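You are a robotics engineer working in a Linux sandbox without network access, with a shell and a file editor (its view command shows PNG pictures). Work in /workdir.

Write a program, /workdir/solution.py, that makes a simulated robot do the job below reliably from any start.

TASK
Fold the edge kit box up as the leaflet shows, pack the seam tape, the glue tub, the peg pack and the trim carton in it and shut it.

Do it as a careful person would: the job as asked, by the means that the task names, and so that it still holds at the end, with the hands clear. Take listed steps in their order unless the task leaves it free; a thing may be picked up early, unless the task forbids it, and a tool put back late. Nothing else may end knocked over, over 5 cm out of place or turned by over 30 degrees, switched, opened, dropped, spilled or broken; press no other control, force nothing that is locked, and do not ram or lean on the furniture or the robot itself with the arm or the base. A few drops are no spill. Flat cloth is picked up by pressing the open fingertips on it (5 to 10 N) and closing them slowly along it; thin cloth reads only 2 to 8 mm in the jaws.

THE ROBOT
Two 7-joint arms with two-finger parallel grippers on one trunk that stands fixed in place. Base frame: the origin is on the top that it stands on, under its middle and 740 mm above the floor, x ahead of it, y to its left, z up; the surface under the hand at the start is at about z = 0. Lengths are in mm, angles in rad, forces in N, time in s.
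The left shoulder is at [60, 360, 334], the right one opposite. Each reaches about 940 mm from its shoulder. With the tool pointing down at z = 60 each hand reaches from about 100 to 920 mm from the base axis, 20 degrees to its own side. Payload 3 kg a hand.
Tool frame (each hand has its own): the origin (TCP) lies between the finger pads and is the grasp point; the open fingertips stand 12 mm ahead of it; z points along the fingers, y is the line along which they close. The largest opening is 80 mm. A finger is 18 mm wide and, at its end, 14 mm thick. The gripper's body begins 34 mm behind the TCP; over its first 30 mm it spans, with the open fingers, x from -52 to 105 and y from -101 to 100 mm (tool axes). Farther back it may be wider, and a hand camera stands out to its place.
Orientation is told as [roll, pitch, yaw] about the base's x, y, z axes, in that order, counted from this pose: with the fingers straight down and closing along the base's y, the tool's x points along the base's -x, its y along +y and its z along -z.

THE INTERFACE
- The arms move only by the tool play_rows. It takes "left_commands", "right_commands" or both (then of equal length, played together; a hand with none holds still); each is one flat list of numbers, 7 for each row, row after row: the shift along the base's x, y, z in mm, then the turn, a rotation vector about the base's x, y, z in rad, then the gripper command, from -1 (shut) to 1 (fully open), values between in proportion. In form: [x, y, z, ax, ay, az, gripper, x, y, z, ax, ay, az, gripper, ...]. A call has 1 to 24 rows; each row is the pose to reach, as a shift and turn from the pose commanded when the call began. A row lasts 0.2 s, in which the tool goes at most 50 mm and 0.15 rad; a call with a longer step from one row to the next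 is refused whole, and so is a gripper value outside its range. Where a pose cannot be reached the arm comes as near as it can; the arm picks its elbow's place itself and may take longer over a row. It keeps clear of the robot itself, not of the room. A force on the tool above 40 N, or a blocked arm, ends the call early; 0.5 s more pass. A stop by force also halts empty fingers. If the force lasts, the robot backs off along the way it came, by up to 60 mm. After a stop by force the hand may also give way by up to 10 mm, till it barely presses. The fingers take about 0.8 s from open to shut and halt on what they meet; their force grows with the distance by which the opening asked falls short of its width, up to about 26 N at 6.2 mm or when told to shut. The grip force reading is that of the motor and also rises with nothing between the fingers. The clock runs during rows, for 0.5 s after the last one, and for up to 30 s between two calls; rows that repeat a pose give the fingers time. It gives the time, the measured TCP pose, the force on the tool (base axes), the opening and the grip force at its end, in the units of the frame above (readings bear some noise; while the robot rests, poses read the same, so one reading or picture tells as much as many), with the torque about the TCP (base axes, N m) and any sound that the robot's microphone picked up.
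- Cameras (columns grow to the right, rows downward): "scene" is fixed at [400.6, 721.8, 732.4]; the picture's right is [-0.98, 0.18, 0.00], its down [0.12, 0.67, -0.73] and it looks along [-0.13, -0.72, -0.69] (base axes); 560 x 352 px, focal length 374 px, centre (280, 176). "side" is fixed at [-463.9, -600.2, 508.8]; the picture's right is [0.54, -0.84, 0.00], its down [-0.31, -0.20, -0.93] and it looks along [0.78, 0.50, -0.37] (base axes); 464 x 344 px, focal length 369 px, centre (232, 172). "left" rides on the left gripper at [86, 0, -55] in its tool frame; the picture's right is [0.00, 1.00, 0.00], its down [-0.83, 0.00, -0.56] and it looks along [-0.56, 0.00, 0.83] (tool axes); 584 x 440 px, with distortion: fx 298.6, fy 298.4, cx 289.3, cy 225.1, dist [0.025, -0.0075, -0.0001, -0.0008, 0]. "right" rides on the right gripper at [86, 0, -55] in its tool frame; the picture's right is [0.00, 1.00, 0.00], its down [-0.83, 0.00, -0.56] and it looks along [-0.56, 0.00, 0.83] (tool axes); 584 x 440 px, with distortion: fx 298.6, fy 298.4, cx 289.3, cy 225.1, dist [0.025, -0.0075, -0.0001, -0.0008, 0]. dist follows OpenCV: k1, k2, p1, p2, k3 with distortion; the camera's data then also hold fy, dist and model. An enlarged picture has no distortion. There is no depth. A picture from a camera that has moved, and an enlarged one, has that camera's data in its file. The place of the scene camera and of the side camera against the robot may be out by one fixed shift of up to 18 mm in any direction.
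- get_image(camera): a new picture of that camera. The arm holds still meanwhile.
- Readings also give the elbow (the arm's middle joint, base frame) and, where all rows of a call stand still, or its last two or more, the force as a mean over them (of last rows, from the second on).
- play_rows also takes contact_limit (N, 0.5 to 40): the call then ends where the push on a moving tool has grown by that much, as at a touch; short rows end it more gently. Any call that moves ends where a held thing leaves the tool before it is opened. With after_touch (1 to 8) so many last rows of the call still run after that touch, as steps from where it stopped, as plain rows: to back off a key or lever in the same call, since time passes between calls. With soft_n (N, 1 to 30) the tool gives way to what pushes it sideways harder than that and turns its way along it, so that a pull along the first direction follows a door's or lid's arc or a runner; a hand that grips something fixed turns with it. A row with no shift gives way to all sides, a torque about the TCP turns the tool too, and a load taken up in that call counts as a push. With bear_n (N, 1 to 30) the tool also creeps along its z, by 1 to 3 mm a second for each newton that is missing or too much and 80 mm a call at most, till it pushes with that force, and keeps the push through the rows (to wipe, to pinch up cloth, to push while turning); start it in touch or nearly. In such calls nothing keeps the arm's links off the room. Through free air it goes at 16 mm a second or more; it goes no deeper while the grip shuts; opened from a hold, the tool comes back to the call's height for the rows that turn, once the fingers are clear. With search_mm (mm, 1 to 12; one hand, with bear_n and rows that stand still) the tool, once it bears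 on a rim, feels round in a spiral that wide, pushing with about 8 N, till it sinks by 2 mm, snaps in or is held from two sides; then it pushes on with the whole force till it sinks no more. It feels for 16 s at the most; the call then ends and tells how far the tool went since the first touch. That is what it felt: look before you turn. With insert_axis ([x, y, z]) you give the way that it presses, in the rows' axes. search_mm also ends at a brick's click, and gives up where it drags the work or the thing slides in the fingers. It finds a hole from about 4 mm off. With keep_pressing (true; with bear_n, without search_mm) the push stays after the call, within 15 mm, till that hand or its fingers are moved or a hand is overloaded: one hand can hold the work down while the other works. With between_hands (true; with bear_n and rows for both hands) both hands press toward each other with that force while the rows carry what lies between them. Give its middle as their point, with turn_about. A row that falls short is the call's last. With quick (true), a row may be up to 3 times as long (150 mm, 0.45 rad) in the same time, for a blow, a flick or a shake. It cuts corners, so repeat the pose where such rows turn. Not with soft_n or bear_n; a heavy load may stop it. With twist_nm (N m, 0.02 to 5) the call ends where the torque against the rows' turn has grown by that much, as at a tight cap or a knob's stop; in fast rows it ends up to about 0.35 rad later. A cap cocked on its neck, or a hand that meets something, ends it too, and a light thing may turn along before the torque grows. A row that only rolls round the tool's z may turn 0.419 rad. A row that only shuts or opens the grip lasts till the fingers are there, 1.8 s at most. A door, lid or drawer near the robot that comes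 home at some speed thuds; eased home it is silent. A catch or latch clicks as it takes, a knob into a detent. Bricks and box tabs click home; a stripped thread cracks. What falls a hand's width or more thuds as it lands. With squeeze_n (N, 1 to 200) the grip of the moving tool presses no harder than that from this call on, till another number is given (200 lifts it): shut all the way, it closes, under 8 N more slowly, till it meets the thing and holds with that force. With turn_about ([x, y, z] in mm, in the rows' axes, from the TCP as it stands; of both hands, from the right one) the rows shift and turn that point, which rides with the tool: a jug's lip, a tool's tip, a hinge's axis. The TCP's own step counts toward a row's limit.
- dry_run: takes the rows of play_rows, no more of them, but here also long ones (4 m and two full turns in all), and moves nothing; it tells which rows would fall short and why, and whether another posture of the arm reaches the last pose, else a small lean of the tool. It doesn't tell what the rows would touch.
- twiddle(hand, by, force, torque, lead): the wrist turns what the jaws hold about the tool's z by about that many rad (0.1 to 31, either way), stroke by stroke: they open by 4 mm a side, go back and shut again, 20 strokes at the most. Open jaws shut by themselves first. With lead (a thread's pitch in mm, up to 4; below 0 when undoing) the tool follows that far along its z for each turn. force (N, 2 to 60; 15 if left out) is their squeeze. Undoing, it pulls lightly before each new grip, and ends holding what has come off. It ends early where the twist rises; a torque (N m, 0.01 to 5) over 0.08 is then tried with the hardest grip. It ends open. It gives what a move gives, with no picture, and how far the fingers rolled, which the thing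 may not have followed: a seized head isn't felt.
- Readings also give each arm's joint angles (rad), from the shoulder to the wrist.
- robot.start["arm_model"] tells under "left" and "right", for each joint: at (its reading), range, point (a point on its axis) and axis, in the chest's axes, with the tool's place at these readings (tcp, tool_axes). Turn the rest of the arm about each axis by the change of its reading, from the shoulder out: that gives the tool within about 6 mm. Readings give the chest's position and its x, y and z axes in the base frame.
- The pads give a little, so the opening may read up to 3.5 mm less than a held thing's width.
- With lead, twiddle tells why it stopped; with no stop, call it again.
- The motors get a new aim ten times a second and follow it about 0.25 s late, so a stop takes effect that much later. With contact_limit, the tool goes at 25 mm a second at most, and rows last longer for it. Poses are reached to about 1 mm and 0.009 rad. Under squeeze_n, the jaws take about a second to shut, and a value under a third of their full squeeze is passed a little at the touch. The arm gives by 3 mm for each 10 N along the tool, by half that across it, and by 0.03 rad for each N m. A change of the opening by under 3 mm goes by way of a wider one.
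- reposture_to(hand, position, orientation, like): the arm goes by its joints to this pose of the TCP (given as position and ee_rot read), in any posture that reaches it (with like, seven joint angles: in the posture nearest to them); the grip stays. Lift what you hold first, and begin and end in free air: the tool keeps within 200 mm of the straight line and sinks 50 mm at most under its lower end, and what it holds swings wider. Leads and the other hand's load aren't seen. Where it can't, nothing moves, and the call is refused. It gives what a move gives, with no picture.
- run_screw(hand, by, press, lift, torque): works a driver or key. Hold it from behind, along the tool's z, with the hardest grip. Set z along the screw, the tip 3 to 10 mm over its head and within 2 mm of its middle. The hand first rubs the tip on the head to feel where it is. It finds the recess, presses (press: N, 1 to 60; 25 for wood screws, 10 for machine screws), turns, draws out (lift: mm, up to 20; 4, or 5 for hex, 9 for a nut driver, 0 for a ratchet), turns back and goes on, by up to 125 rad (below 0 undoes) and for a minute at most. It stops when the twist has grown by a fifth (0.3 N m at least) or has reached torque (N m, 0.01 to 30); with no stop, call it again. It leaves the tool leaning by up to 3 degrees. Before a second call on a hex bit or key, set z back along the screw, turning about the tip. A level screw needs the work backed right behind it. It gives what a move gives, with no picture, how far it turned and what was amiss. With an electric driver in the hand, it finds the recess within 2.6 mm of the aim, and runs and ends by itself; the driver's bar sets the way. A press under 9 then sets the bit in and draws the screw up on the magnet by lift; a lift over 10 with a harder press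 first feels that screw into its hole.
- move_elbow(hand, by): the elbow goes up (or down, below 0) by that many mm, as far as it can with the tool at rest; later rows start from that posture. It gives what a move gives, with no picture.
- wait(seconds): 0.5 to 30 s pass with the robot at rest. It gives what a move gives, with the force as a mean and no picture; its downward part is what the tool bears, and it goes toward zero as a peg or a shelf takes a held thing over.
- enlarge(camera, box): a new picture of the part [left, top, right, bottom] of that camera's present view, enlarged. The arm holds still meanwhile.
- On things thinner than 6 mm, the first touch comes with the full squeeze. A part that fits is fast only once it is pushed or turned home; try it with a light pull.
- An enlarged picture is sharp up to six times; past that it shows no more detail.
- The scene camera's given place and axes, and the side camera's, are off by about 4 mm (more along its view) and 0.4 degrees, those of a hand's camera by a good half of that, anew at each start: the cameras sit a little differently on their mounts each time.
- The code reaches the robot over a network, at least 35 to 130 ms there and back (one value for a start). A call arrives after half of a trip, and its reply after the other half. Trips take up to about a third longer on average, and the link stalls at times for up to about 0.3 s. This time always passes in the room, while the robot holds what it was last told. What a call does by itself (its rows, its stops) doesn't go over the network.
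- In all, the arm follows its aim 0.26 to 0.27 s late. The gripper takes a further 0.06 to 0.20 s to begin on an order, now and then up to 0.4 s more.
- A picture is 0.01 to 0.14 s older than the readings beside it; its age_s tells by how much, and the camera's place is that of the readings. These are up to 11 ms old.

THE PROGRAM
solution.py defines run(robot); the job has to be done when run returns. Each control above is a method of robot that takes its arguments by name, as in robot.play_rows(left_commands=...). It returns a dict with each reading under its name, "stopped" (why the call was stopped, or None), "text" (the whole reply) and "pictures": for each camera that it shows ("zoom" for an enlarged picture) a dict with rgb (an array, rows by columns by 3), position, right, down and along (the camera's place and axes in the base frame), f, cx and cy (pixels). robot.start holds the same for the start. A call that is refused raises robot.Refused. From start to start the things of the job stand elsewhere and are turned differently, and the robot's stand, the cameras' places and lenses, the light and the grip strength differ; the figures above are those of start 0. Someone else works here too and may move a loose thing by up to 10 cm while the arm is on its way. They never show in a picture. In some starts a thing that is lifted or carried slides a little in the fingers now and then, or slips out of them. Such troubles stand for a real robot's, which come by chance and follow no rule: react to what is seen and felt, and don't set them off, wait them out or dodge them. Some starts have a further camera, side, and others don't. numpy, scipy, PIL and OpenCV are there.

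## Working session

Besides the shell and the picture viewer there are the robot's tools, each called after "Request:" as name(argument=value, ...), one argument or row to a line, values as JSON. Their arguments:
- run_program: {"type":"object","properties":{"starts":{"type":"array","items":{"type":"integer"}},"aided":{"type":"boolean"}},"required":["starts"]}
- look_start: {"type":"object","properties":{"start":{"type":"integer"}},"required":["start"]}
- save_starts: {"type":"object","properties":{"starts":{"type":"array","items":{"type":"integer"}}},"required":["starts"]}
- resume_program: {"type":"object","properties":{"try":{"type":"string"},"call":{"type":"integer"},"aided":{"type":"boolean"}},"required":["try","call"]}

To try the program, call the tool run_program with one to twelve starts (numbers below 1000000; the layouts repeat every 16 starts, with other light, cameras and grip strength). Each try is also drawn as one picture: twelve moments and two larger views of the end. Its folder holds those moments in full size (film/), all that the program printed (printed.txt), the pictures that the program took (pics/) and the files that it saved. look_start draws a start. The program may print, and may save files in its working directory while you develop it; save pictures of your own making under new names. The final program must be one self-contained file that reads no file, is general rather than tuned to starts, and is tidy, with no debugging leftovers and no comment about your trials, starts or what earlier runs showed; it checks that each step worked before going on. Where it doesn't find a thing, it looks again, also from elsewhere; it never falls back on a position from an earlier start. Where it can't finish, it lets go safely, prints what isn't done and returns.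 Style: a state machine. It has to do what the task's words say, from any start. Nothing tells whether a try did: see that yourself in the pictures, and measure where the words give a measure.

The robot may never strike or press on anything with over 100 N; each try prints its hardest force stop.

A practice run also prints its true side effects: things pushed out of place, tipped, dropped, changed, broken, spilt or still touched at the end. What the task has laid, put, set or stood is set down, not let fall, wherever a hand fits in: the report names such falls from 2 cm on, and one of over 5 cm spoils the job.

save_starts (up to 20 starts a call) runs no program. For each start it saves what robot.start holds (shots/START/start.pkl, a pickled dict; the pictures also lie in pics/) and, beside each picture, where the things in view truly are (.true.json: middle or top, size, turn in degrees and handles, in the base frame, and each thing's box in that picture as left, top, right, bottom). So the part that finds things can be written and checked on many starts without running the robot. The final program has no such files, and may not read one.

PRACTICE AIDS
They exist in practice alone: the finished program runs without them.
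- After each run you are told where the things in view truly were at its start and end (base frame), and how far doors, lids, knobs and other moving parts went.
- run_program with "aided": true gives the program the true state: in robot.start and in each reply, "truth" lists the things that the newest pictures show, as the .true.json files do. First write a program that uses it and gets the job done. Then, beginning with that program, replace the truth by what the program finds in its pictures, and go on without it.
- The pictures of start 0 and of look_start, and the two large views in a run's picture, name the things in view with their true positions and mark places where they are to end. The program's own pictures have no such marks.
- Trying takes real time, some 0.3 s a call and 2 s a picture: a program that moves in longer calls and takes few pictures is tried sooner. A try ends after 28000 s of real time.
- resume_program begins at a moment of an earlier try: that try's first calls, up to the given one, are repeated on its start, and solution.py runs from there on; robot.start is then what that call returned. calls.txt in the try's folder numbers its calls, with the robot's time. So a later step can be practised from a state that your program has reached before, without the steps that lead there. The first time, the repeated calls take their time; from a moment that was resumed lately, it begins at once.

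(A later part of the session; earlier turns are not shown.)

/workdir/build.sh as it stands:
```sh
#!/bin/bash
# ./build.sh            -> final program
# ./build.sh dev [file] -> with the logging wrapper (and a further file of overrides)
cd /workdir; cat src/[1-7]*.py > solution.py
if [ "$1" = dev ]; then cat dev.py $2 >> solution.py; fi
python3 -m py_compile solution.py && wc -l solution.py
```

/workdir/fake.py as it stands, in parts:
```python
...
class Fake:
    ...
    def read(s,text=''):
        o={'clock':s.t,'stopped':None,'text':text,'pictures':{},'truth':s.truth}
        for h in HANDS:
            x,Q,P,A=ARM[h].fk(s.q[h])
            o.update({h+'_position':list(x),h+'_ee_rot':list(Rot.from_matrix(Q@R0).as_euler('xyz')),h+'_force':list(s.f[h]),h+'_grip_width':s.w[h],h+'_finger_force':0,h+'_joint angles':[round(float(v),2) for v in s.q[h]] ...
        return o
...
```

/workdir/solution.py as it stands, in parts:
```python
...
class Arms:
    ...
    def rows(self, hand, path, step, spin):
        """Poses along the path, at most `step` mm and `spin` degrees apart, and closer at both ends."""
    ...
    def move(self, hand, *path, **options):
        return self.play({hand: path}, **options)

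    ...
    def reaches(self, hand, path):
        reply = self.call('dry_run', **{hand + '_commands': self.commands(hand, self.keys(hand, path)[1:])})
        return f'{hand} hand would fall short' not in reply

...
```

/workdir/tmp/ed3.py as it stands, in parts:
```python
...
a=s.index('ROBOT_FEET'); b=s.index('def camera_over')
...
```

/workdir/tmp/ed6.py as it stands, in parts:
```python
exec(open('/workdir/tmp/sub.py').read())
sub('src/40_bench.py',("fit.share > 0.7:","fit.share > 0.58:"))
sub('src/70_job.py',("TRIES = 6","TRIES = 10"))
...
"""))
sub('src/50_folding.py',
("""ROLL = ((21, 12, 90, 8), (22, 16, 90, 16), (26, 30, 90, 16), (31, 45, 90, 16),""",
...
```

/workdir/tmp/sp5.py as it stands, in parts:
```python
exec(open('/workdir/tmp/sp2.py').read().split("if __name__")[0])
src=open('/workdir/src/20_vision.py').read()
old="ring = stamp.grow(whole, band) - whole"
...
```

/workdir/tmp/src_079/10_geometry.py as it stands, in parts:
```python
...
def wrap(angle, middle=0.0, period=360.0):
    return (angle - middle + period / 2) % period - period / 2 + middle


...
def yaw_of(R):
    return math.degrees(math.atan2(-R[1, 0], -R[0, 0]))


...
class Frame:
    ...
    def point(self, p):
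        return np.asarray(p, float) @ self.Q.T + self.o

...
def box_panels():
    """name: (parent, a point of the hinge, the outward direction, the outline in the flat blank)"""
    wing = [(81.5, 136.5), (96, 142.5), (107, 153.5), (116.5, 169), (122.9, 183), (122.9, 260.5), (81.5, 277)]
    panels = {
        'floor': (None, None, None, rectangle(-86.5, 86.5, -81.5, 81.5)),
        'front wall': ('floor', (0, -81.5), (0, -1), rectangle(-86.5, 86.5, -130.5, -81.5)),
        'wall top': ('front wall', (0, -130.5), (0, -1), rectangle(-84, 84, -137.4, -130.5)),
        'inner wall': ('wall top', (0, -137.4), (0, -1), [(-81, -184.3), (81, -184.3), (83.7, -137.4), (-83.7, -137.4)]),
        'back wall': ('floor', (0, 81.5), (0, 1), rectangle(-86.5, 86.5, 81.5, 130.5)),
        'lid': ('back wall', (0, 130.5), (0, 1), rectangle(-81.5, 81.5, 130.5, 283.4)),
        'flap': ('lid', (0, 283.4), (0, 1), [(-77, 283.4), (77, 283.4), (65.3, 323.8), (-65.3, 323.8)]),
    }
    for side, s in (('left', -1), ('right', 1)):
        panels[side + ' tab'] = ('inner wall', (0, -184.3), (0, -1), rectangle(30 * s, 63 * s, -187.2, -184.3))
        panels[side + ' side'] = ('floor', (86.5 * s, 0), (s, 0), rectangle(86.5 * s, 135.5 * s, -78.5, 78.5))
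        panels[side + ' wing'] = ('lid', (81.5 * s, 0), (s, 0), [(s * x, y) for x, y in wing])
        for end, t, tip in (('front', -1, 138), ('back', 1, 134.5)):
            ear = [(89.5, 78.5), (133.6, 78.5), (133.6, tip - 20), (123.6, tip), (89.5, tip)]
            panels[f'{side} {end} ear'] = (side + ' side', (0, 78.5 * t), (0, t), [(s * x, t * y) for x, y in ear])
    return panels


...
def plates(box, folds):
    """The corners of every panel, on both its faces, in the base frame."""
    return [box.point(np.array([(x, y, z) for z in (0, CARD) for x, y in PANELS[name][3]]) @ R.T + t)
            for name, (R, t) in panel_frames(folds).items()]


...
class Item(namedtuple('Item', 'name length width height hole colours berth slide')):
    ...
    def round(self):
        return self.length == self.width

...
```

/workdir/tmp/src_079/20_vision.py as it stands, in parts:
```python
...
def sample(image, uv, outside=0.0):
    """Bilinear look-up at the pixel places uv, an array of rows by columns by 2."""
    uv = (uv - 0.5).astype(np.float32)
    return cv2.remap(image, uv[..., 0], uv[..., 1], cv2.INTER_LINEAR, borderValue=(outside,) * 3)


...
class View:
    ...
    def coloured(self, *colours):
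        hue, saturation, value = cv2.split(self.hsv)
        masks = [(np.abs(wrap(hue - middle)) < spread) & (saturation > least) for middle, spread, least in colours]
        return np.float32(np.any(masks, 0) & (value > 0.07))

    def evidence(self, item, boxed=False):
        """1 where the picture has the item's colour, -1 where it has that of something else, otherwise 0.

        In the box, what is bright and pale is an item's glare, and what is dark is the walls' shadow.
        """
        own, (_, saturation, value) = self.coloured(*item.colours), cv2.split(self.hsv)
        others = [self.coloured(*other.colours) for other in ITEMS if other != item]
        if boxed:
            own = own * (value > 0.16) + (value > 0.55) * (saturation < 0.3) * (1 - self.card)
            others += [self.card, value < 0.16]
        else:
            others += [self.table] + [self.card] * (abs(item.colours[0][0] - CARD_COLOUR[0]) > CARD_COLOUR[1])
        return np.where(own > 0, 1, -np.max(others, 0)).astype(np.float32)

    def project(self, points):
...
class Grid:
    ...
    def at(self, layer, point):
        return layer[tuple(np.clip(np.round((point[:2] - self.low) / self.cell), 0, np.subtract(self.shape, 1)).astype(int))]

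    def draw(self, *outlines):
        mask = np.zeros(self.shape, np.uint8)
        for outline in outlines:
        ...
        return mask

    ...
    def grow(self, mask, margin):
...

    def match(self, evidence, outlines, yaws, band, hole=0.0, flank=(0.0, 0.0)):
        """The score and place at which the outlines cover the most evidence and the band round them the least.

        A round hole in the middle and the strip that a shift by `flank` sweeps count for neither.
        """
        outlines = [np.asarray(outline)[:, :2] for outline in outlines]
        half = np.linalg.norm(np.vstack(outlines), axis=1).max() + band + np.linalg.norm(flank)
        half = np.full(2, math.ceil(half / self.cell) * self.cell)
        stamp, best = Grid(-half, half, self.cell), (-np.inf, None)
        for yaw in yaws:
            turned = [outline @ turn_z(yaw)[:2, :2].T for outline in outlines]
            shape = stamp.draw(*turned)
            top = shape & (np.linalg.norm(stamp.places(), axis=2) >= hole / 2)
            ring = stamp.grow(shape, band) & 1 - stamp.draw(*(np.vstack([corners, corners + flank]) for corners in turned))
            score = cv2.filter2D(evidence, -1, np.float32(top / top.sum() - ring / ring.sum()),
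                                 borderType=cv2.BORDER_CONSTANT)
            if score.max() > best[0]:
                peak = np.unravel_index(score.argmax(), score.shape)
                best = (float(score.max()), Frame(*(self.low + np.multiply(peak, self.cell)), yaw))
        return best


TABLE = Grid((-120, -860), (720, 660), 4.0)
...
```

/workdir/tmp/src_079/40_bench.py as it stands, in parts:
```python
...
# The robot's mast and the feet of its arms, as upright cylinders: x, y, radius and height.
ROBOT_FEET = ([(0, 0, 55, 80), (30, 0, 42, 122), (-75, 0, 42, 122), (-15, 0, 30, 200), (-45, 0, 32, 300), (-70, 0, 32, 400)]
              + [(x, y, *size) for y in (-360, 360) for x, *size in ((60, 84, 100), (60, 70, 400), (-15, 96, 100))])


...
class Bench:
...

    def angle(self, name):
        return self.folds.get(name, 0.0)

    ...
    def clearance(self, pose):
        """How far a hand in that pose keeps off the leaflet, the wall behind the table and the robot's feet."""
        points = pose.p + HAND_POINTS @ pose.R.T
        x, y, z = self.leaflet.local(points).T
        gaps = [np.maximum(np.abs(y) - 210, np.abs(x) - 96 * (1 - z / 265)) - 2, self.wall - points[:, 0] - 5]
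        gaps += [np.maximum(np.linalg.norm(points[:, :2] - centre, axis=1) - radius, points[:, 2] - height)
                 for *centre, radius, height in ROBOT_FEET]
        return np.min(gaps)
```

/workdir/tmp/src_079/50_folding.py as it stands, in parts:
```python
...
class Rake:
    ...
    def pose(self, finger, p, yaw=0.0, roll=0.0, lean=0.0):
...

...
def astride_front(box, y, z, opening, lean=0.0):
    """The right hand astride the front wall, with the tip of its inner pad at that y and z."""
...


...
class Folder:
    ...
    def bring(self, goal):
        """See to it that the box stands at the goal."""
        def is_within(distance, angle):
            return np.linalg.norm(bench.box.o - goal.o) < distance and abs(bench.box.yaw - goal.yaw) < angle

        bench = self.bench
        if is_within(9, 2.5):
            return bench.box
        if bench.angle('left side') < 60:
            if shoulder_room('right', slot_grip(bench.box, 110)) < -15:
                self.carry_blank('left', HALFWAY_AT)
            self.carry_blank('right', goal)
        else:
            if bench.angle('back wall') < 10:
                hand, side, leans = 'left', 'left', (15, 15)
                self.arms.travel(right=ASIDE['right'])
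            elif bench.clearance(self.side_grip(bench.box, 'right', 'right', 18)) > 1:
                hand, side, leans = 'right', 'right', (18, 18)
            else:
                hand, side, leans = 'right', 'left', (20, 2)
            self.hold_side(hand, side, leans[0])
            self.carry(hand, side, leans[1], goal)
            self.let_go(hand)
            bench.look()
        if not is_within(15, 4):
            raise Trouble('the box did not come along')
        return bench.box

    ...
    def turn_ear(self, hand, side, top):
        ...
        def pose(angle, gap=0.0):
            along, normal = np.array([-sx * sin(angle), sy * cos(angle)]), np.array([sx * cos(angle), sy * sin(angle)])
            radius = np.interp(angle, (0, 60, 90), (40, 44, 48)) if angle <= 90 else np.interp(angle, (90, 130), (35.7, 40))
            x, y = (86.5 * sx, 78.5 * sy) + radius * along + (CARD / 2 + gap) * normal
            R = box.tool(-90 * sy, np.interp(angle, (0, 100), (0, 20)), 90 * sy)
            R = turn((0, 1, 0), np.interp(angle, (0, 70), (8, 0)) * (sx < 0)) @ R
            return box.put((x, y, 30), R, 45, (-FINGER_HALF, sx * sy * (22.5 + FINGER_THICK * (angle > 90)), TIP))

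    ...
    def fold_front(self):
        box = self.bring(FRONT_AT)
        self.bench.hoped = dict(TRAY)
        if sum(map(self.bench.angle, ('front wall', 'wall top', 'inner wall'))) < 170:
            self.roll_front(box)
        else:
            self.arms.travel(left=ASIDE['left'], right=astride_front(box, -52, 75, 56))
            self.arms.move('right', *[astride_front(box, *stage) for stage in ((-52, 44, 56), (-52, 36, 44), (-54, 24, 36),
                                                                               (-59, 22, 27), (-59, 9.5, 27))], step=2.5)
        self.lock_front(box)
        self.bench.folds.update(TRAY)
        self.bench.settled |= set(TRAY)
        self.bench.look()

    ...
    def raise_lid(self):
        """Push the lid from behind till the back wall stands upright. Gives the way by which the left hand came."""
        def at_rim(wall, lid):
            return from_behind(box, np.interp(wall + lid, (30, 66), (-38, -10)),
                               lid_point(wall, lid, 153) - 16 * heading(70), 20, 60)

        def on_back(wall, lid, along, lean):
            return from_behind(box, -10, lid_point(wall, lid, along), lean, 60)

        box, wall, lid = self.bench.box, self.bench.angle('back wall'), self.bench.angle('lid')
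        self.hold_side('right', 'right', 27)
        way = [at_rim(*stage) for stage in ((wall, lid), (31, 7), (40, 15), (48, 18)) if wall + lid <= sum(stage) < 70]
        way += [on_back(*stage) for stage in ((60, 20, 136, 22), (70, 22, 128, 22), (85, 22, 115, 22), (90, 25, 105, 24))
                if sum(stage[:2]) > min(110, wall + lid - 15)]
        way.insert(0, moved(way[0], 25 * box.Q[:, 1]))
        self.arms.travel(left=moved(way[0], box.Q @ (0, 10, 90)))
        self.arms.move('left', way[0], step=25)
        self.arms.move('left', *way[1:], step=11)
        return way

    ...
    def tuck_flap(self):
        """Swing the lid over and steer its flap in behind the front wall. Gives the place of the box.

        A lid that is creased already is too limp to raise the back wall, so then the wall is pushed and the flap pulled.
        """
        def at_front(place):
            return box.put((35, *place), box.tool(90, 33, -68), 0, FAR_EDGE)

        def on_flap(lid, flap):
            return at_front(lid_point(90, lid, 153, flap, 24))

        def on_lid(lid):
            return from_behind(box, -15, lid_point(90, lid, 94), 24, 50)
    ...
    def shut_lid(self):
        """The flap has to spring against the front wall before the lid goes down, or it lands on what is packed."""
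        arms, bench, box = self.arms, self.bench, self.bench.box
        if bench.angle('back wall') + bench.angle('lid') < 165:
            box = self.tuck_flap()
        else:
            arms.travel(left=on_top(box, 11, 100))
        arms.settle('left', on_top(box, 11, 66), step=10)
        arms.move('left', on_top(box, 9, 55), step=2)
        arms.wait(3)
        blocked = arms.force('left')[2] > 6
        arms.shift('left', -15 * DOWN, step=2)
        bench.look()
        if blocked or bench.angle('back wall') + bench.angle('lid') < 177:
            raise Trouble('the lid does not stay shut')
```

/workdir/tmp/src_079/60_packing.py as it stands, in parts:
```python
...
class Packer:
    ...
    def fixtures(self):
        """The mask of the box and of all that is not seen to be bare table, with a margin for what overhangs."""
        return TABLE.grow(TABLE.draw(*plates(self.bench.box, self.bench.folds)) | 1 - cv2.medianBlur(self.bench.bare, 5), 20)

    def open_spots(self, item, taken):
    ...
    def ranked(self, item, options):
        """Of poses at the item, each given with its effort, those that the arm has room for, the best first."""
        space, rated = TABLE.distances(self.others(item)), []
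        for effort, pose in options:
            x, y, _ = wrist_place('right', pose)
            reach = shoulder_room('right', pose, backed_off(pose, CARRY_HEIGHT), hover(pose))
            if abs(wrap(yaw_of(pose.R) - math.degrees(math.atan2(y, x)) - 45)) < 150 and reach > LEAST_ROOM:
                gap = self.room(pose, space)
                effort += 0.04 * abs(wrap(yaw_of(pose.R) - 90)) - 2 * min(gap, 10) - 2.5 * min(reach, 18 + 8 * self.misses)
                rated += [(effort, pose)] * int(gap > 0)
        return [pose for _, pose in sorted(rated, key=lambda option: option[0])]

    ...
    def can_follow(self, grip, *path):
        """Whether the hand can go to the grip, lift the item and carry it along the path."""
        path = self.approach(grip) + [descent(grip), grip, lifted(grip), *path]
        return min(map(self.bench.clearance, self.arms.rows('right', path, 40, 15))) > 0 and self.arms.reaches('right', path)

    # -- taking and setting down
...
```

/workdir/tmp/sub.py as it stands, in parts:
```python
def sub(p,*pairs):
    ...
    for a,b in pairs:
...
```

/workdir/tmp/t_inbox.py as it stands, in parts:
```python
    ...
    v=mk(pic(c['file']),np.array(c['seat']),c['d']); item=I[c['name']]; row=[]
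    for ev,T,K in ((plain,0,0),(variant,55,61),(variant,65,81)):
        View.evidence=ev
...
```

```bash
cd /workdir; python3 - <<'E'
exec(open('/workdir/tmp/sub.py').read())
sub('src/20_vision.py',
("""        In the box, what is bright and pale is an item's glare, and what is dark is the walls' shadow.
        \"\"\"
        own, (_, saturation, value) = self.coloured(*item.colours), cv2.split(self.hsv)
""","""        In the box, what is dark and not violet is the walls' shadow, and what is pale amid an item is its glare.
        \"\"\"
        own, (hue, saturation, value) = self.coloured(*item.colours), cv2.split(self.hsv)
"""),
("""            own = own * (value > 0.16) + (value > 0.55) * (saturation < 0.3) * (1 - self.card)
            others += [self.card, value < 0.16]
""","""            shadow = (value < 0.16) & (np.abs(hue - 280) > 50)
            own[shadow] = 0
            own += (value > 0.55) * (saturation < 0.3) * (1 - self.card) * (cv2.blur(own, (61, 61)) > 0.05)
            others += [self.card, shadow]
"""))
sub('src/40_bench.py',
("""    def angle(self, name):
""","""    def is_shut(self):
        \"\"\"Whether the left camera, from behind the box, sees the table where a lid that is ajar would stand.\"\"\"
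        view, over_the_wall = self.view('left'), self.box.point([[(x, -76, 61) for x in range(-60, 61, 5)]])
        return np.mean(sample(view.tint, view.project(over_the_wall)) < 0) > 0.7

    def angle(self, name):
"""))
sub('src/50_folding.py',
("""        if blocked or bench.angle('back wall') + bench.angle('lid') < 177:
""","""        if blocked or bench.angle('lid') < 80 or not bench.is_shut():
"""))
E
sed -i 's/((plain,0,0),(variant,55,61),(variant,65,81))/((plain,0,0),)/' tmp/t_inbox.py; python3 tmp/t_inbox.py | tail -22
```

```text
079_start220 477 glue tub [1.08 1.  ]
seam tape 159
[[1.65 0.49]
 [1.77 1.84]
 [1.82 2.83]]
glue tub 121
[[1.13 0.29]
 [1.64 1.  ]
 [1.67 2.  ]]
peg pack 82
[[1.6  0.04]
 [1.82 0.81]
 [1.86 1.52]]
trim carton 29
[[1.62 0.46]
 [1.69 1.3 ]
 [1.74 2.27]]
```

```bash
cd /workdir; ./build.sh; awk 'length>120{print FILENAME":"FNR": "length}' src/*.py; python3 - <<'E'
import ast,re
s=open('/workdir/solution.py').read(); t=ast.parse(s)
names=[n.name for n in ast.walk(t) if isinstance(n,(ast.FunctionDef,ast.ClassDef))]+[x.id for n in t.body if isinstance(n,ast.Assign) for x in n.targets if isinstance(x,ast.Name)]
for n in sorted(set(names)):
    c=len(re.findall(r'\b'+n+r'\b',s))
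    if c<2: print('unused',n)
for f in ast.walk(t):
    if isinstance(f,ast.FunctionDef):
        st={n.id for n in ast.walk(f) if isinstance(n,ast.Name) and isinstance(n.ctx,ast.Store)}|{a.arg for a in f.args.args}
        ld={n.id for n in ast.walk(f) if isinstance(n,ast.Name) and isinstance(n.ctx,ast.Load)}
        u=st-ld-{'_','self'}
        if u: print(f.name,u)
E
```

```text
1850 solution.py
src/10_geometry.py:136: 121
src/20_vision.py:124: 125
src/20_vision.py:152: 123
src/40_bench.py:7: 124
src/50_folding.py:249: 124
src/50_folding.py:350: 123
src/50_folding.py:351: 121
src/50_folding.py:394: 121
src/50_folding.py:416: 121
src/60_packing.py:83: 125
src/60_packing.py:107: 123
src/60_packing.py:155: 125
```

```bash
cd /workdir; python3 - <<'E'
exec(open('/workdir/tmp/sub.py').read())
sub('src/10_geometry.py',
("""        'inner wall': ('wall top', (0, -137.4), (0, -1), [(-81, -184.3), (81, -184.3), (83.7, -137.4), (-83.7, -137.4)]),
""","""        'inner wall': ('wall top', (0, -137.4), (0, -1), inner_wall),
"""),
("""    panels = {
        'floor'""","""    inner_wall = [(-81, -184.3), (81, -184.3), (83.7, -137.4), (-83.7, -137.4)]
    panels = {
        'floor'"""))
sub('src/20_vision.py',
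("""        return layer[tuple(np.clip(np.round((point[:2] - self.low) / self.cell), 0, np.subtract(self.shape, 1)).astype(int))]
""","""        cell = np.round((point[:2] - self.low) / self.cell).astype(int)
        return layer[tuple(np.clip(cell, 0, np.subtract(self.shape, 1)))]
"""),
("""            ring = stamp.grow(shape, band) & 1 - stamp.draw(*(np.vstack([corners, corners + flank]) for corners in turned))
""","""            swept = stamp.draw(*(np.vstack([corners, corners + flank]) for corners in turned))
            ring = stamp.grow(shape, band) & 1 - swept
"""))
sub('src/40_bench.py',
("""ROBOT_FEET = ([(0, 0, 55, 80), (30, 0, 42, 122), (-75, 0, 42, 122), (-15, 0, 30, 200), (-45, 0, 32, 300), (-70, 0, 32, 400)]
              + [(x, y, *size) for y in (-360, 360) for x, *size in ((60, 84, 100), (60, 70, 400), (-15, 96, 100))])
""","""MAST = [(0, 0, 55, 80), (30, 0, 42, 122), (-75, 0, 42, 122), (-15, 0, 30, 200), (-45, 0, 32, 300), (-70, 0, 32, 400)]
ARM_FEET = [(x, y, *size) for y in (-360, 360) for x, *size in ((60, 84, 100), (60, 70, 400), (-15, 96, 100))]
"""),
("in ROBOT_FEET]","in MAST + ARM_FEET]"))
sub('src/50_folding.py',
("""            radius = np.interp(angle, (0, 60, 90), (40, 44, 48)) if angle <= 90 else np.interp(angle, (90, 130), (35.7, 40))
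""","""            radius = np.interp(angle, *((0, 60, 90), (40, 44, 48)) if angle <= 90 else ((90, 130), (35.7, 40)))
"""),
("""            self.arms.move('right', *[astride_front(box, *stage) for stage in ((-52, 44, 56), (-52, 36, 44), (-54, 24, 36),
                                                                               (-59, 22, 27), (-59, 9.5, 27))], step=2.5)
""","""            stages = ((-52, 44, 56), (-52, 36, 44), (-54, 24, 36), (-59, 22, 27), (-59, 9.5, 27))
            self.arms.move('right', *[astride_front(box, *stage) for stage in stages], step=2.5)
"""),
("""        way += [on_back(*stage) for stage in ((60, 20, 136, 22), (70, 22, 128, 22), (85, 22, 115, 22), (90, 25, 105, 24))
                if sum(stage[:2]) > min(110, wall + lid - 15)]
""","""        upright = ((60, 20, 136, 22), (70, 22, 128, 22), (85, 22, 115, 22), (90, 25, 105, 24))
        way += [on_back(*stage) for stage in upright if sum(stage[:2]) > min(110, wall + lid - 15)]
"""),
("""        A lid that is creased already is too limp to raise the back wall, so then the wall is pushed and the flap pulled.
""","""        A lid that is creased already is too limp to raise the back wall; then the wall is pushed and the flap pulled.
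"""))
sub('src/60_packing.py',
("""        return TABLE.grow(TABLE.draw(*plates(self.bench.box, self.bench.folds)) | 1 - cv2.medianBlur(self.bench.bare, 5), 20)
""","""        bench = self.bench
        return TABLE.grow(TABLE.draw(*plates(bench.box, bench.folds)) | 1 - cv2.medianBlur(bench.bare, 5), 20)
"""),
("""                effort += 0.04 * abs(wrap(yaw_of(pose.R) - 90)) - 2 * min(gap, 10) - 2.5 * min(reach, 18 + 8 * self.misses)
                rated += [(effort, pose)] * int(gap > 0)
""","""                ease = 2 * min(gap, 10) + 2.5 * min(reach, 18 + 8 * self.misses)
                if gap > 0:
                    rated.append((effort + 0.04 * abs(wrap(yaw_of(pose.R) - 90)) - ease, pose))
"""),
("""        return min(map(self.bench.clearance, self.arms.rows('right', path, 40, 15))) > 0 and self.arms.reaches('right', path)
""","""        clearance = min(map(self.bench.clearance, self.arms.rows('right', path, 40, 15)))
        return clearance > 0 and self.arms.reaches('right', path)
"""))
E
grep -n ROBOT_FEET -r src dev.py fake2.py tmp/cov.py; ./build.sh; awk 'length>120{print FILENAME":"FNR": "length}' src/*.py; grep -n "^# -----" -B3 solution.py | grep -v '^--' | head -40; cat fk.sh; time bash fk.sh | tail -20
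```

```text
fake2.py:46:            for *c,r,hh in ROBOT_FEET: s.mark('feet',np.maximum(np.linalg.norm(pts[:,:2]-c,axis=1)-r,pts[:,2]-hh).min(),3,h+str(c))
tmp/cov.py:20:                if min(np.linalg.norm(fp[:,:2]-c,axis=1).min()-r for *c,r,h in ROBOT_FEET if h<150)<8 or min(np.linalg.norm(pl.o[:2]-c)-r for *c,r,h in ROBOT_FEET if h<150)<25: s+=' '; continue
1856 solution.py
23-    """An arm did not get to a pose."""
24-
25-
26:# ---------------------------------------------------------------- geometry
219-    return place.point([(x, y, 0) for x, y in item.outline()])
220-
221-
222:# ---------------------------------------------------------------- vision
483-    return Fit(*unpack(x), matched, matched / max(1, sum(len(s[3]) for s in seen)))
484-
485-
486:# ---------------------------------------------------------------- motion
717-            self.sync(hand)
718-
719-
720:# ---------------------------------------------------------------- what the cameras have shown
839-        return np.min(gaps)
840-
841-
842:# ---------------------------------------------------------------- folding
1318-            raise Trouble('the lid does not stay shut')
1319-
1320-
1321:# ---------------------------------------------------------------- handling the items
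1764-        self.packed.add(item)
1765-        self.bench.look()
1766-
1767:# ---------------------------------------------------------------- the state machine
#!/bin/bash
cd /workdir
(timeout 570 python3 fake2.py 0 1 2 3 4 5 6 7 > tmp/a.txt 2>&1 & timeout 570 python3 fake2.py 8 9 10 11 12 13 14 15 > tmp/b.txt 2>&1; wait)
cat tmp/a.txt tmp/b.txt | grep -v "^ *File\|^ *[~^]\|^    [a-z]" | sed -e 's/seam tape/T/g;s/glue tub/G/g;s/peg pack/P/g;s/trim carton/C/g;s/\.0//g;s/ |clear the table//' | cut -c1-150 | head -${1:-90}
## layout 12
ttr(self.robot, control)(**arguments)
NameError: name 'ROBOT_FEET' is not defined

   t 2
## layout 13
ttr(self.robot, control)(**arguments)
NameError: name 'ROBOT_FEET' is not defined

   t 2
## layout 14
ttr(self.robot, control)(**arguments)
NameError: name 'ROBOT_FEET' is not defined

   t 2
## layout 15
ttr(self.robot, control)(**arguments)
NameError: name 'ROBOT_FEET' is not defined

   t 2
real	0m0.610s
user	0m1.081s
sys	0m0.082s
```

```bash
cd /workdir; sed -i 's/ROBOT_FEET/MAST + ARM_FEET/' fake2.py; sed -i 's/in ROBOT_FEET/in MAST + ARM_FEET/g' tmp/cov.py; echo >> src/60_packing.py; ./build.sh; time bash fk.sh | tail -42
```

```text
1857 solution.py
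   feet -3 left[30, 0] @ lift_edge:18<crease:8 |crease the left wing
## layout 3
kdir/tmp/fk/fk_src.py", line 1838, in run
AttributeError: 'NoneType' object has no attribute 'tint'

   t 1108 T(370.3,-22.9,80) G(300.7,-8.6,80) P(263.1,-72,80) C(329.7,-85.8,80)
   feet -5 right[-70, 0] @ come_over:3<take:3
   feet -2 right[-45, 0] @ grasp:2<take:5
   feet -6 right[-45, 0] @ convey:1<take:7
   feet 3 right[-45, 0] @ convey:1<set_down:3
   feet 1 left[30, 0] @ hold_side:5<fold_front_ear:1 |turn in the left front ear
   reach -40  @ look:2<fold_front_ear:6 |turn in the left front ear
   feet -3 left[30, 0] @ lift_edge:18<crease:8 |crease the left wing
## layout 4
kdir/tmp/fk/fk_src.py", line 1838, in run
AttributeError: 'NoneType' object has no attribute 'tint'

   t 1128 T(370.3,-22.9,80) G(300.7,-8.6,80) P(263.1,-72,80) C(329.7,-85.8,80)
   feet 1 left[30, 0] @ hold_side:5<fold_front_ear:1 |turn in the left front ear
   reach -40  @ look:2<fold_front_ear:6 |turn in the left front ear
   feet -3 left[30, 0] @ lift_edge:18<crease:8 |crease the left wing
## layout 5
kdir/tmp/fk/fk_src.py", line 1838, in run
AttributeError: 'NoneType' object has no attribute 'tint'

   t 1110 T(370.3,-22.9,80) G(300.7,-8.6,80) P(263.1,-72,80) C(329.7,-85.8,80)
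   feet 1 left[30, 0] @ hold_side:5<fold_front_ear:1 |turn in the left front ear
   reach -40  @ look:2<fold_front_ear:6 |turn in the left front ear
   feet -3 left[30, 0] @ lift_edge:18<crease:8 |crease the left wing
## layout 6
kdir/tmp/fk/fk_src.py", line 1838, in run
AttributeError: 'NoneType' object has no attribute 'tint'

   t 1099 T(370.3,-22.9,80) G(300.7,-8.6,80) P(263.1,-72,80) C(329.7,-85.8,80)
   twist -60  @ come_over:3<take:3
   feet 1 left[30, 0] @ hold_side:5<fold_front_ear:1 |turn in the left front ear
   reach -40  @ look:2<fold_front_ear:6 |turn in the left front ear
   feet -3 left[30, 0] @ lift_edge:18<crease:8 |crease the left wing
   leaflet 3 right @ hold_side:5<bring:20 |raise the back wall
   leaflet 4 right @ carry:1<bring:21 |raise the back wall
## layout 7
kdir/tmp/fk/fk_src.py", line 1838, in run
real	1m25.398s
user	2m47.382s
sys	0m0.489s
```

```bash
cd /workdir; grep -n "Bench\.\(view\|find_box\)" fake2.py; sed -i "0,/^\(.*\)Bench.find_box/s//\1Bench.is_shut=lambda s:True\n\1Bench.find_box/" fake2.py; grep -n "is_shut" fake2.py; python3 fake2.py 3 | tail -9 | cut -c1-150; ./build.sh; rm -rf tmp/src_080; cp -r src tmp/src_080
```

```text
92:Bench.survey=survey; Bench.find_box=find_box; Bench.view=lambda self,h:None; Packer.spot=lambda self,*a:True; Packer.holds=lambda s:bool(s.held); Bench.find_items=lambda *a:None; held_offset=lambda *a:0
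92:Bench.survey=survey; Bench.is_shut=lambda s:True
The box is folded, packed and shut.
   t 1108 seam tape(370.3,-22.9,80.0) glue tub(300.7,-8.6,80.0) peg pack(263.1,-72.0,80.0) trim carton(329.7,-85.8,80.0)
   feet -5 right[-70, 0] @ come_over:3<take:3 |clear the table
   feet -2 right[-45, 0] @ grasp:2<take:5 |clear the table
   feet -6 right[-45, 0] @ convey:1<take:7 |clear the table
   feet 3 right[-45, 0] @ convey:1<set_down:3 |clear the table
   feet 1 left[30, 0] @ hold_side:5<fold_front_ear:1 |turn in the left front ear
   reach -40  @ look:2<fold_front_ear:6 |turn in the left front ear
   feet -3 left[30, 0] @ lift_edge:18<crease:8 |crease the left wing
1857 solution.py
```

Request:
run_program(
  starts=[1000,1001,1002,1003,1004,1005,1006,1007,1008,1009,1010,1011],
  aided=false,
)

```text
start 1000: the program ran to its end; ended at 1188 s after 613 calls; force stops 0; side effects: none; picture: runs/080_start1000/film.png
truly, at the start (base frame, mm): edge kit box middle [211.0, 160.0, 2.0], turned 6.0 degrees; seam tape middle [334.0, -270.0, 10.0], turned -30.0 degrees; edge kit box inside top [210.0, 161.0, 3.0], turned 6.0 degrees; glue tub middle [98.0, -51.0, 12.0], turned 179.0 degrees; peg pack middle [213.0, -150.0, 11.0], turned 180.0 degrees; trim carton middle [59.0, -200.0, 10.0], turned -179.0 degrees; box leaflet middle [567.0, 170.0, 133.0], turned -90.0 degrees; fabric bolt middle [414.0, -430.0, 20.0], turned -89.0 degrees; edge kit box right side middle [321.0, 172.0, 2.0], turned to 0.0 degrees (shut 90.0, open 0.0); edge kit box right back ear middle [309.0, 277.0, 2.0], turned to 0.0 degrees (shut 90.0, open 0.0); edge kit box right front ear middle [333.0, 65.0, 2.0], turned to -0.0 degrees (shut 90.0, open 0.0); edge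 kit box right lid wing middle [288.0, 380.0, 2.0], turned to 0.0 degrees (shut 90.0, open 0.0)
truly, at the end (base frame, mm): edge kit box middle [316.0, -59.0, 2.0], turned -8.0 degrees; seam tape middle [370.0, -22.0, 13.0], turned -38.0 degrees; edge kit box inside top [316.0, -58.0, 3.0], turned -8.0 degrees; glue tub middle [300.0, -8.0, 15.0], turned 171.0 degrees; peg pack middle [263.0, -73.0, 14.0], turned -98.0 degrees; trim carton middle [331.0, -85.0, 13.0], turned -98.0 degrees; edge kit box wall top middle [305.0, -137.0, 51.0], turned to 90.9 degrees (shut 90.0, open 0.0); edge kit box front wall middle [304.0, -140.0, 26.0], turned to 89.4 degrees (shut 90.0, open 0.0); edge kit box inner wall middle [305.0, -133.0, 26.0], turned to 88.2 degrees (shut 90.0, open 0.0); edge kit box lid flap middle [306.0, -129.0, 26.0], turned to 85.6 degrees (shut 90.0, open 0.0); edge kit box right front ear middle [361.0, -145.0, 26.0], turned to 89.6 degrees (shut 90.0, open 0.0); edge kit box lid middle [317.0, -52.0, 48.0], turned to 94.1 degrees (shut 90.0, open 0.0); edge kit box left front ear middle [249.0, -129.0, 25.0], turned to 89.6 degrees (shut 90.0, open 0.0); edge kit box right lid wing middle [398.0, -67.0, 29.0], turned to 89.8 degrees (shut 90.0, open 0.0); edge kit box right side middle [402.0, -72.0, 26.0], turned to 89.8 degrees (shut 90.0, open 0.0); edge kit box left lid wing middle [235.0, -43.0, 29.0], turned to 89.7 degrees (shut 90.0, open 0.0)
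truly, parts that move: edge kit box right side turns from 90 (shut) to 0 (open) degrees: 0 at the start, 0 to 147.7 on the way, 89.8 at the end; edge kit box right back ear turns from 90 (shut) to 0 (open) degrees: 0 at the start, -31.9 to 159.2 on the way, 92.2 at the end; edge kit box right front ear turns from 90 (shut) to 0 (open) degrees: -0 at the start, -32 to 142.1 on the way, 89.6 at the end; edge kit box right lid wing turns from 90 (shut) to 0 (open) degrees: 0 at the start, 0 to 154.8 on the way, 89.8 at the end; edge kit box front wall turns from 90 (shut) to 0 (open) degrees: -0 at the start, -0 to 90.4 on the way, 89.4 at the end; edge kit box wall top turns from 90 (shut) to 0 (open) degrees: -0 at the start, -0 to 97.3 on the way, 90.9 at the end; edge kit box inner wall turns from 90 (shut) to 0 (open) degrees: 0 at the start, 0 to 108 on the way, 88.2 at the end; edge kit box back wall turns from 90 (shut) to 0 (open) degrees: -0 at the start, -0.8 to 90.6 on the way, 87.5 at the end
Could not pack the peg pack: stopped in row 13 (right hand): the held thing left the tool; the commanded pose is now the measured one.
The box is folded, packed and shut.

start 1001: the program ran to its end; ended at 1078 s after 550 calls; force stops 0; side effects: none; picture: runs/080_start1001/film.png
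truly, at the start (base frame, mm): edge kit box middle [355.0, 158.0, 2.0], turned -9.0 degrees; seam tape middle [393.0, -189.0, 10.0], turned 35.0 degrees; edge kit box inside top [355.0, 160.0, 3.0], turned -9.0 degrees; glue tub middle [332.0, -286.0, 12.0], turned 26.0 degrees; peg pack middle [301.0, -153.0, 11.0], turned 79.0 degrees; trim carton middle [148.0, -3.0, 10.0], turned 108.0 degrees; box leaflet middle [594.0, 137.0, 133.0], turned -96.0 degrees; fabric bolt middle [464.0, -430.0, 20.0], turned -89.0 degrees; edge kit box right side middle [465.0, 141.0, 2.0], turned to 0.0 degrees (shut 90.0, open 0.0); edge kit box right back ear middle [481.0, 246.0, 2.0], turned to 0.0 degrees (shut 90.0, open 0.0); edge kit box right front ear middle [449.0, 35.0, 2.0], turned to -0.0 degrees (shut 90.0, open 0.0); edge kit box back wall middle [371.0, 263.0, 2.0], turned to -0.0 degrees (shut 90.0, open 0.0); edge kit box right lid wing middle [487.0, 351.0, 2.0], turned to 0.0 degrees (shut 90.0, open 0.0); edge kit box front wall middle [339.0, 53.0, 2.0], turned to -0.0 degrees (shut 90.0, open 0.0); edge kit box lid middle [386.0, 363.0, 2.0], turned to 0.0 degrees (shut 90.0, open 0.0); edge kit box wall top middle [335.0, 25.0, 2.0], turned to -0.0 degrees (shut 90.0, open 0.0)
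truly, at the end (base frame, mm): edge kit box middle [316.0, -60.0, 2.0], turned -8.0 degrees; seam tape middle [369.0, -23.0, 13.0], turned 22.0 degrees; edge kit box inside top [316.0, -59.0, 3.0], turned -8.0 degrees; glue tub middle [299.0, -9.0, 15.0], turned 18.0 degrees; peg pack middle [264.0, -73.0, 14.0], turned 82.0 degrees; trim carton middle [330.0, -86.0, 13.0], turned 81.0 degrees; edge kit box wall top middle [304.0, -138.0, 51.0], turned to 90.4 degrees (shut 90.0, open 0.0); edge kit box front wall middle [304.0, -141.0, 26.0], turned to 89.4 degrees (shut 90.0, open 0.0); edge kit box inner wall middle [305.0, -134.0, 26.0], turned to 88.7 degrees (shut 90.0, open 0.0); edge kit box lid flap middle [306.0, -130.0, 27.0], turned to 85.8 degrees (shut 90.0, open 0.0); edge kit box right front ear middle [361.0, -146.0, 26.0], turned to 89.6 degrees (shut 90.0, open 0.0); edge kit box lid middle [317.0, -53.0, 49.0], turned to 93.9 degrees (shut 90.0, open 0.0); edge kit box left front ear middle [248.0, -130.0, 25.0], turned to 89.6 degrees (shut 90.0, open 0.0); edge kit box right lid wing middle [398.0, -68.0, 30.0], turned to 89.5 degrees (shut 90.0, open 0.0); edge kit box right side middle [401.0, -73.0, 26.0], turned to 89.8 degrees (shut 90.0, open 0.0); edge kit box left lid wing middle [235.0, -44.0, 30.0], turned to 90.5 degrees (shut 90.0, open 0.0)
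truly, parts that move: edge kit box right side turns from 90 (shut) to 0 (open) degrees: 0 at the start, 0 to 148.6 on the way, 89.8 at the end; edge kit box right back ear turns from 90 (shut) to 0 (open) degrees: 0 at the start, -35.5 to 156.4 on the way, 90.5 at the end; edge kit box right front ear turns from 90 (shut) to 0 (open) degrees: -0 at the start, -35.6 to 141.6 on the way, 89.6 at the end; edge kit box back wall turns from 90 (shut) to 0 (open) degrees: -0 at the start, -0.7 to 90.6 on the way, 87.5 at the end; edge kit box right lid wing turns from 90 (shut) to 0 (open) degrees: 0 at the start, 0 to 156.9 on the way, 89.5 at the end; edge kit box front wall turns from 90 (shut) to 0 (open) degrees: -0 at the start, -0 to 90.5 on the way, 89.4 at the end; edge kit box lid turns from 90 (shut) to 0 (open) degrees: 0 at the start, -0.4 to 93.9 on the way, 93.9 at the end; edge kit box wall top turns from 90 (shut) to 0 (open) degrees: -0 at the start, -0 to 97.5 on the way, 90.4 at the end
The box is folded, packed and shut.

start 1002: the program ran to its end; ended at 1134 s after 579 calls; force stops 0; side effects: none; picture: runs/080_start1002/film.png
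truly, at the start (base frame, mm): edge kit box middle [215.0, 172.0, 2.0], turned -2.0 degrees; seam tape middle [43.0, -121.0, 10.0], turned 37.0 degrees; edge kit box inside top [215.0, 174.0, 3.0], turned -2.0 degrees; glue tub middle [254.0, -109.0, 12.0], turned -107.0 degrees; peg pack middle [298.0, -269.0, 11.0], turned -113.0 degrees; trim carton middle [3.0, -223.0, 10.0], turned 152.0 degrees; box leaflet middle [520.0, 246.0, 133.0], turned -80.0 degrees; edge kit box right side middle [326.0, 169.0, 2.0], turned to 0.0 degrees (shut 90.0, open 0.0); edge kit box right front ear middle [322.0, 61.0, 2.0], turned to -0.0 degrees (shut 90.0, open 0.0); fabric bolt middle [414.0, -430.0, 20.0], turned -89.0 degrees; edge kit box right back ear middle [329.0, 275.0, 2.0], turned to 0.0 degrees (shut 90.0, open 0.0); edge kit box front wall middle [211.0, 66.0, 2.0], turned to -0.0 degrees (shut 90.0, open 0.0); edge kit box right lid wing middle [322.0, 380.0, 2.0], turned to 0.0 degrees (shut 90.0, open 0.0); edge kit box wall top middle [211.0, 38.0, 2.0], turned to -0.0 degrees (shut 90.0, open 0.0); edge kit box inner wall middle [210.0, 11.0, 2.0], turned to 0.0 degrees (shut 90.0, open 0.0); edge kit box back wall middle [218.0, 279.0, 2.0], turned to -0.0 degrees (shut 90.0, open 0.0)
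truly, at the end (base frame, mm): edge kit box middle [313.0, -64.0, 2.0], turned -9.0 degrees; seam tape middle [367.0, -29.0, 13.0], turned 20.0 degrees; edge kit box inside top [313.0, -62.0, 3.0], turned -9.0 degrees; glue tub middle [297.0, -12.0, 15.0], turned -102.0 degrees; peg pack middle [258.0, -77.0, 14.0], turned -100.0 degrees; trim carton middle [326.0, -89.0, 13.0], turned 81.0 degrees; edge kit box wall top middle [300.0, -141.0, 51.0], turned to 89.7 degrees (shut 90.0, open 0.0); edge kit box front wall middle [300.0, -144.0, 26.0], turned to 89.4 degrees (shut 90.0, open 0.0); edge kit box inner wall middle [301.0, -137.0, 26.0], turned to 89.4 degrees (shut 90.0, open 0.0); edge kit box lid flap middle [301.0, -133.0, 26.0], turned to 85.5 degrees (shut 90.0, open 0.0); edge kit box right front ear middle [357.0, -150.0, 26.0], turned to 89.6 degrees (shut 90.0, open 0.0); edge kit box lid middle [314.0, -57.0, 48.0], turned to 94.2 degrees (shut 90.0, open 0.0); edge kit box left front ear middle [244.0, -132.0, 26.0], turned to 89.6 degrees (shut 90.0, open 0.0); edge kit box right lid wing middle [395.0, -73.0, 29.0], turned to 89.6 degrees (shut 90.0, open 0.0); edge kit box right side middle [398.0, -78.0, 26.0], turned to 89.8 degrees (shut 90.0, open 0.0); edge kit box left lid wing middle [233.0, -46.0, 29.0], turned to 90.6 degrees (shut 90.0, open 0.0)
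truly, parts that move: edge kit box right side turns from 90 (shut) to 0 (open) degrees: 0 at the start, 0 to 148.5 on the way, 89.8 at the end; edge kit box right front ear turns from 90 (shut) to 0 (open) degrees: -0 at the start, -35.1 to 140.3 on the way, 89.6 at the end; edge kit box right back ear turns from 90 (shut) to 0 (open) degrees: 0 at the start, -35 to 157.9 on the way, 91.5 at the end; edge kit box front wall turns from 90 (shut) to 0 (open) degrees: -0 at the start, -0 to 90.8 on the way, 89.4 at the end; edge kit box right lid wing turns from 90 (shut) to 0 (open) degrees: 0 at the start, 0 to 156.8 on the way, 89.6 at the end; edge kit box wall top turns from 90 (shut) to 0 (open) degrees: -0 at the start, -0 to 97.5 on the way, 89.7 at the end; edge kit box inner wall turns from 90 (shut) to 0 (open) degrees: 0 at the start, 0 to 109.4 on the way, 89.4 at the end; edge kit box back wall turns from 90 (shut) to 0 (open) degrees: -0 at the start, -0.4 to 90.6 on the way, 87.5 at the end
Could not clear the table: the peg pack is not between the fingers.
The box is folded, packed and shut.

start 1003: the program ran to its end; ended at 1119 s after 571 calls; force stops 0; side effects: none; picture: runs/080_start1003/film.png
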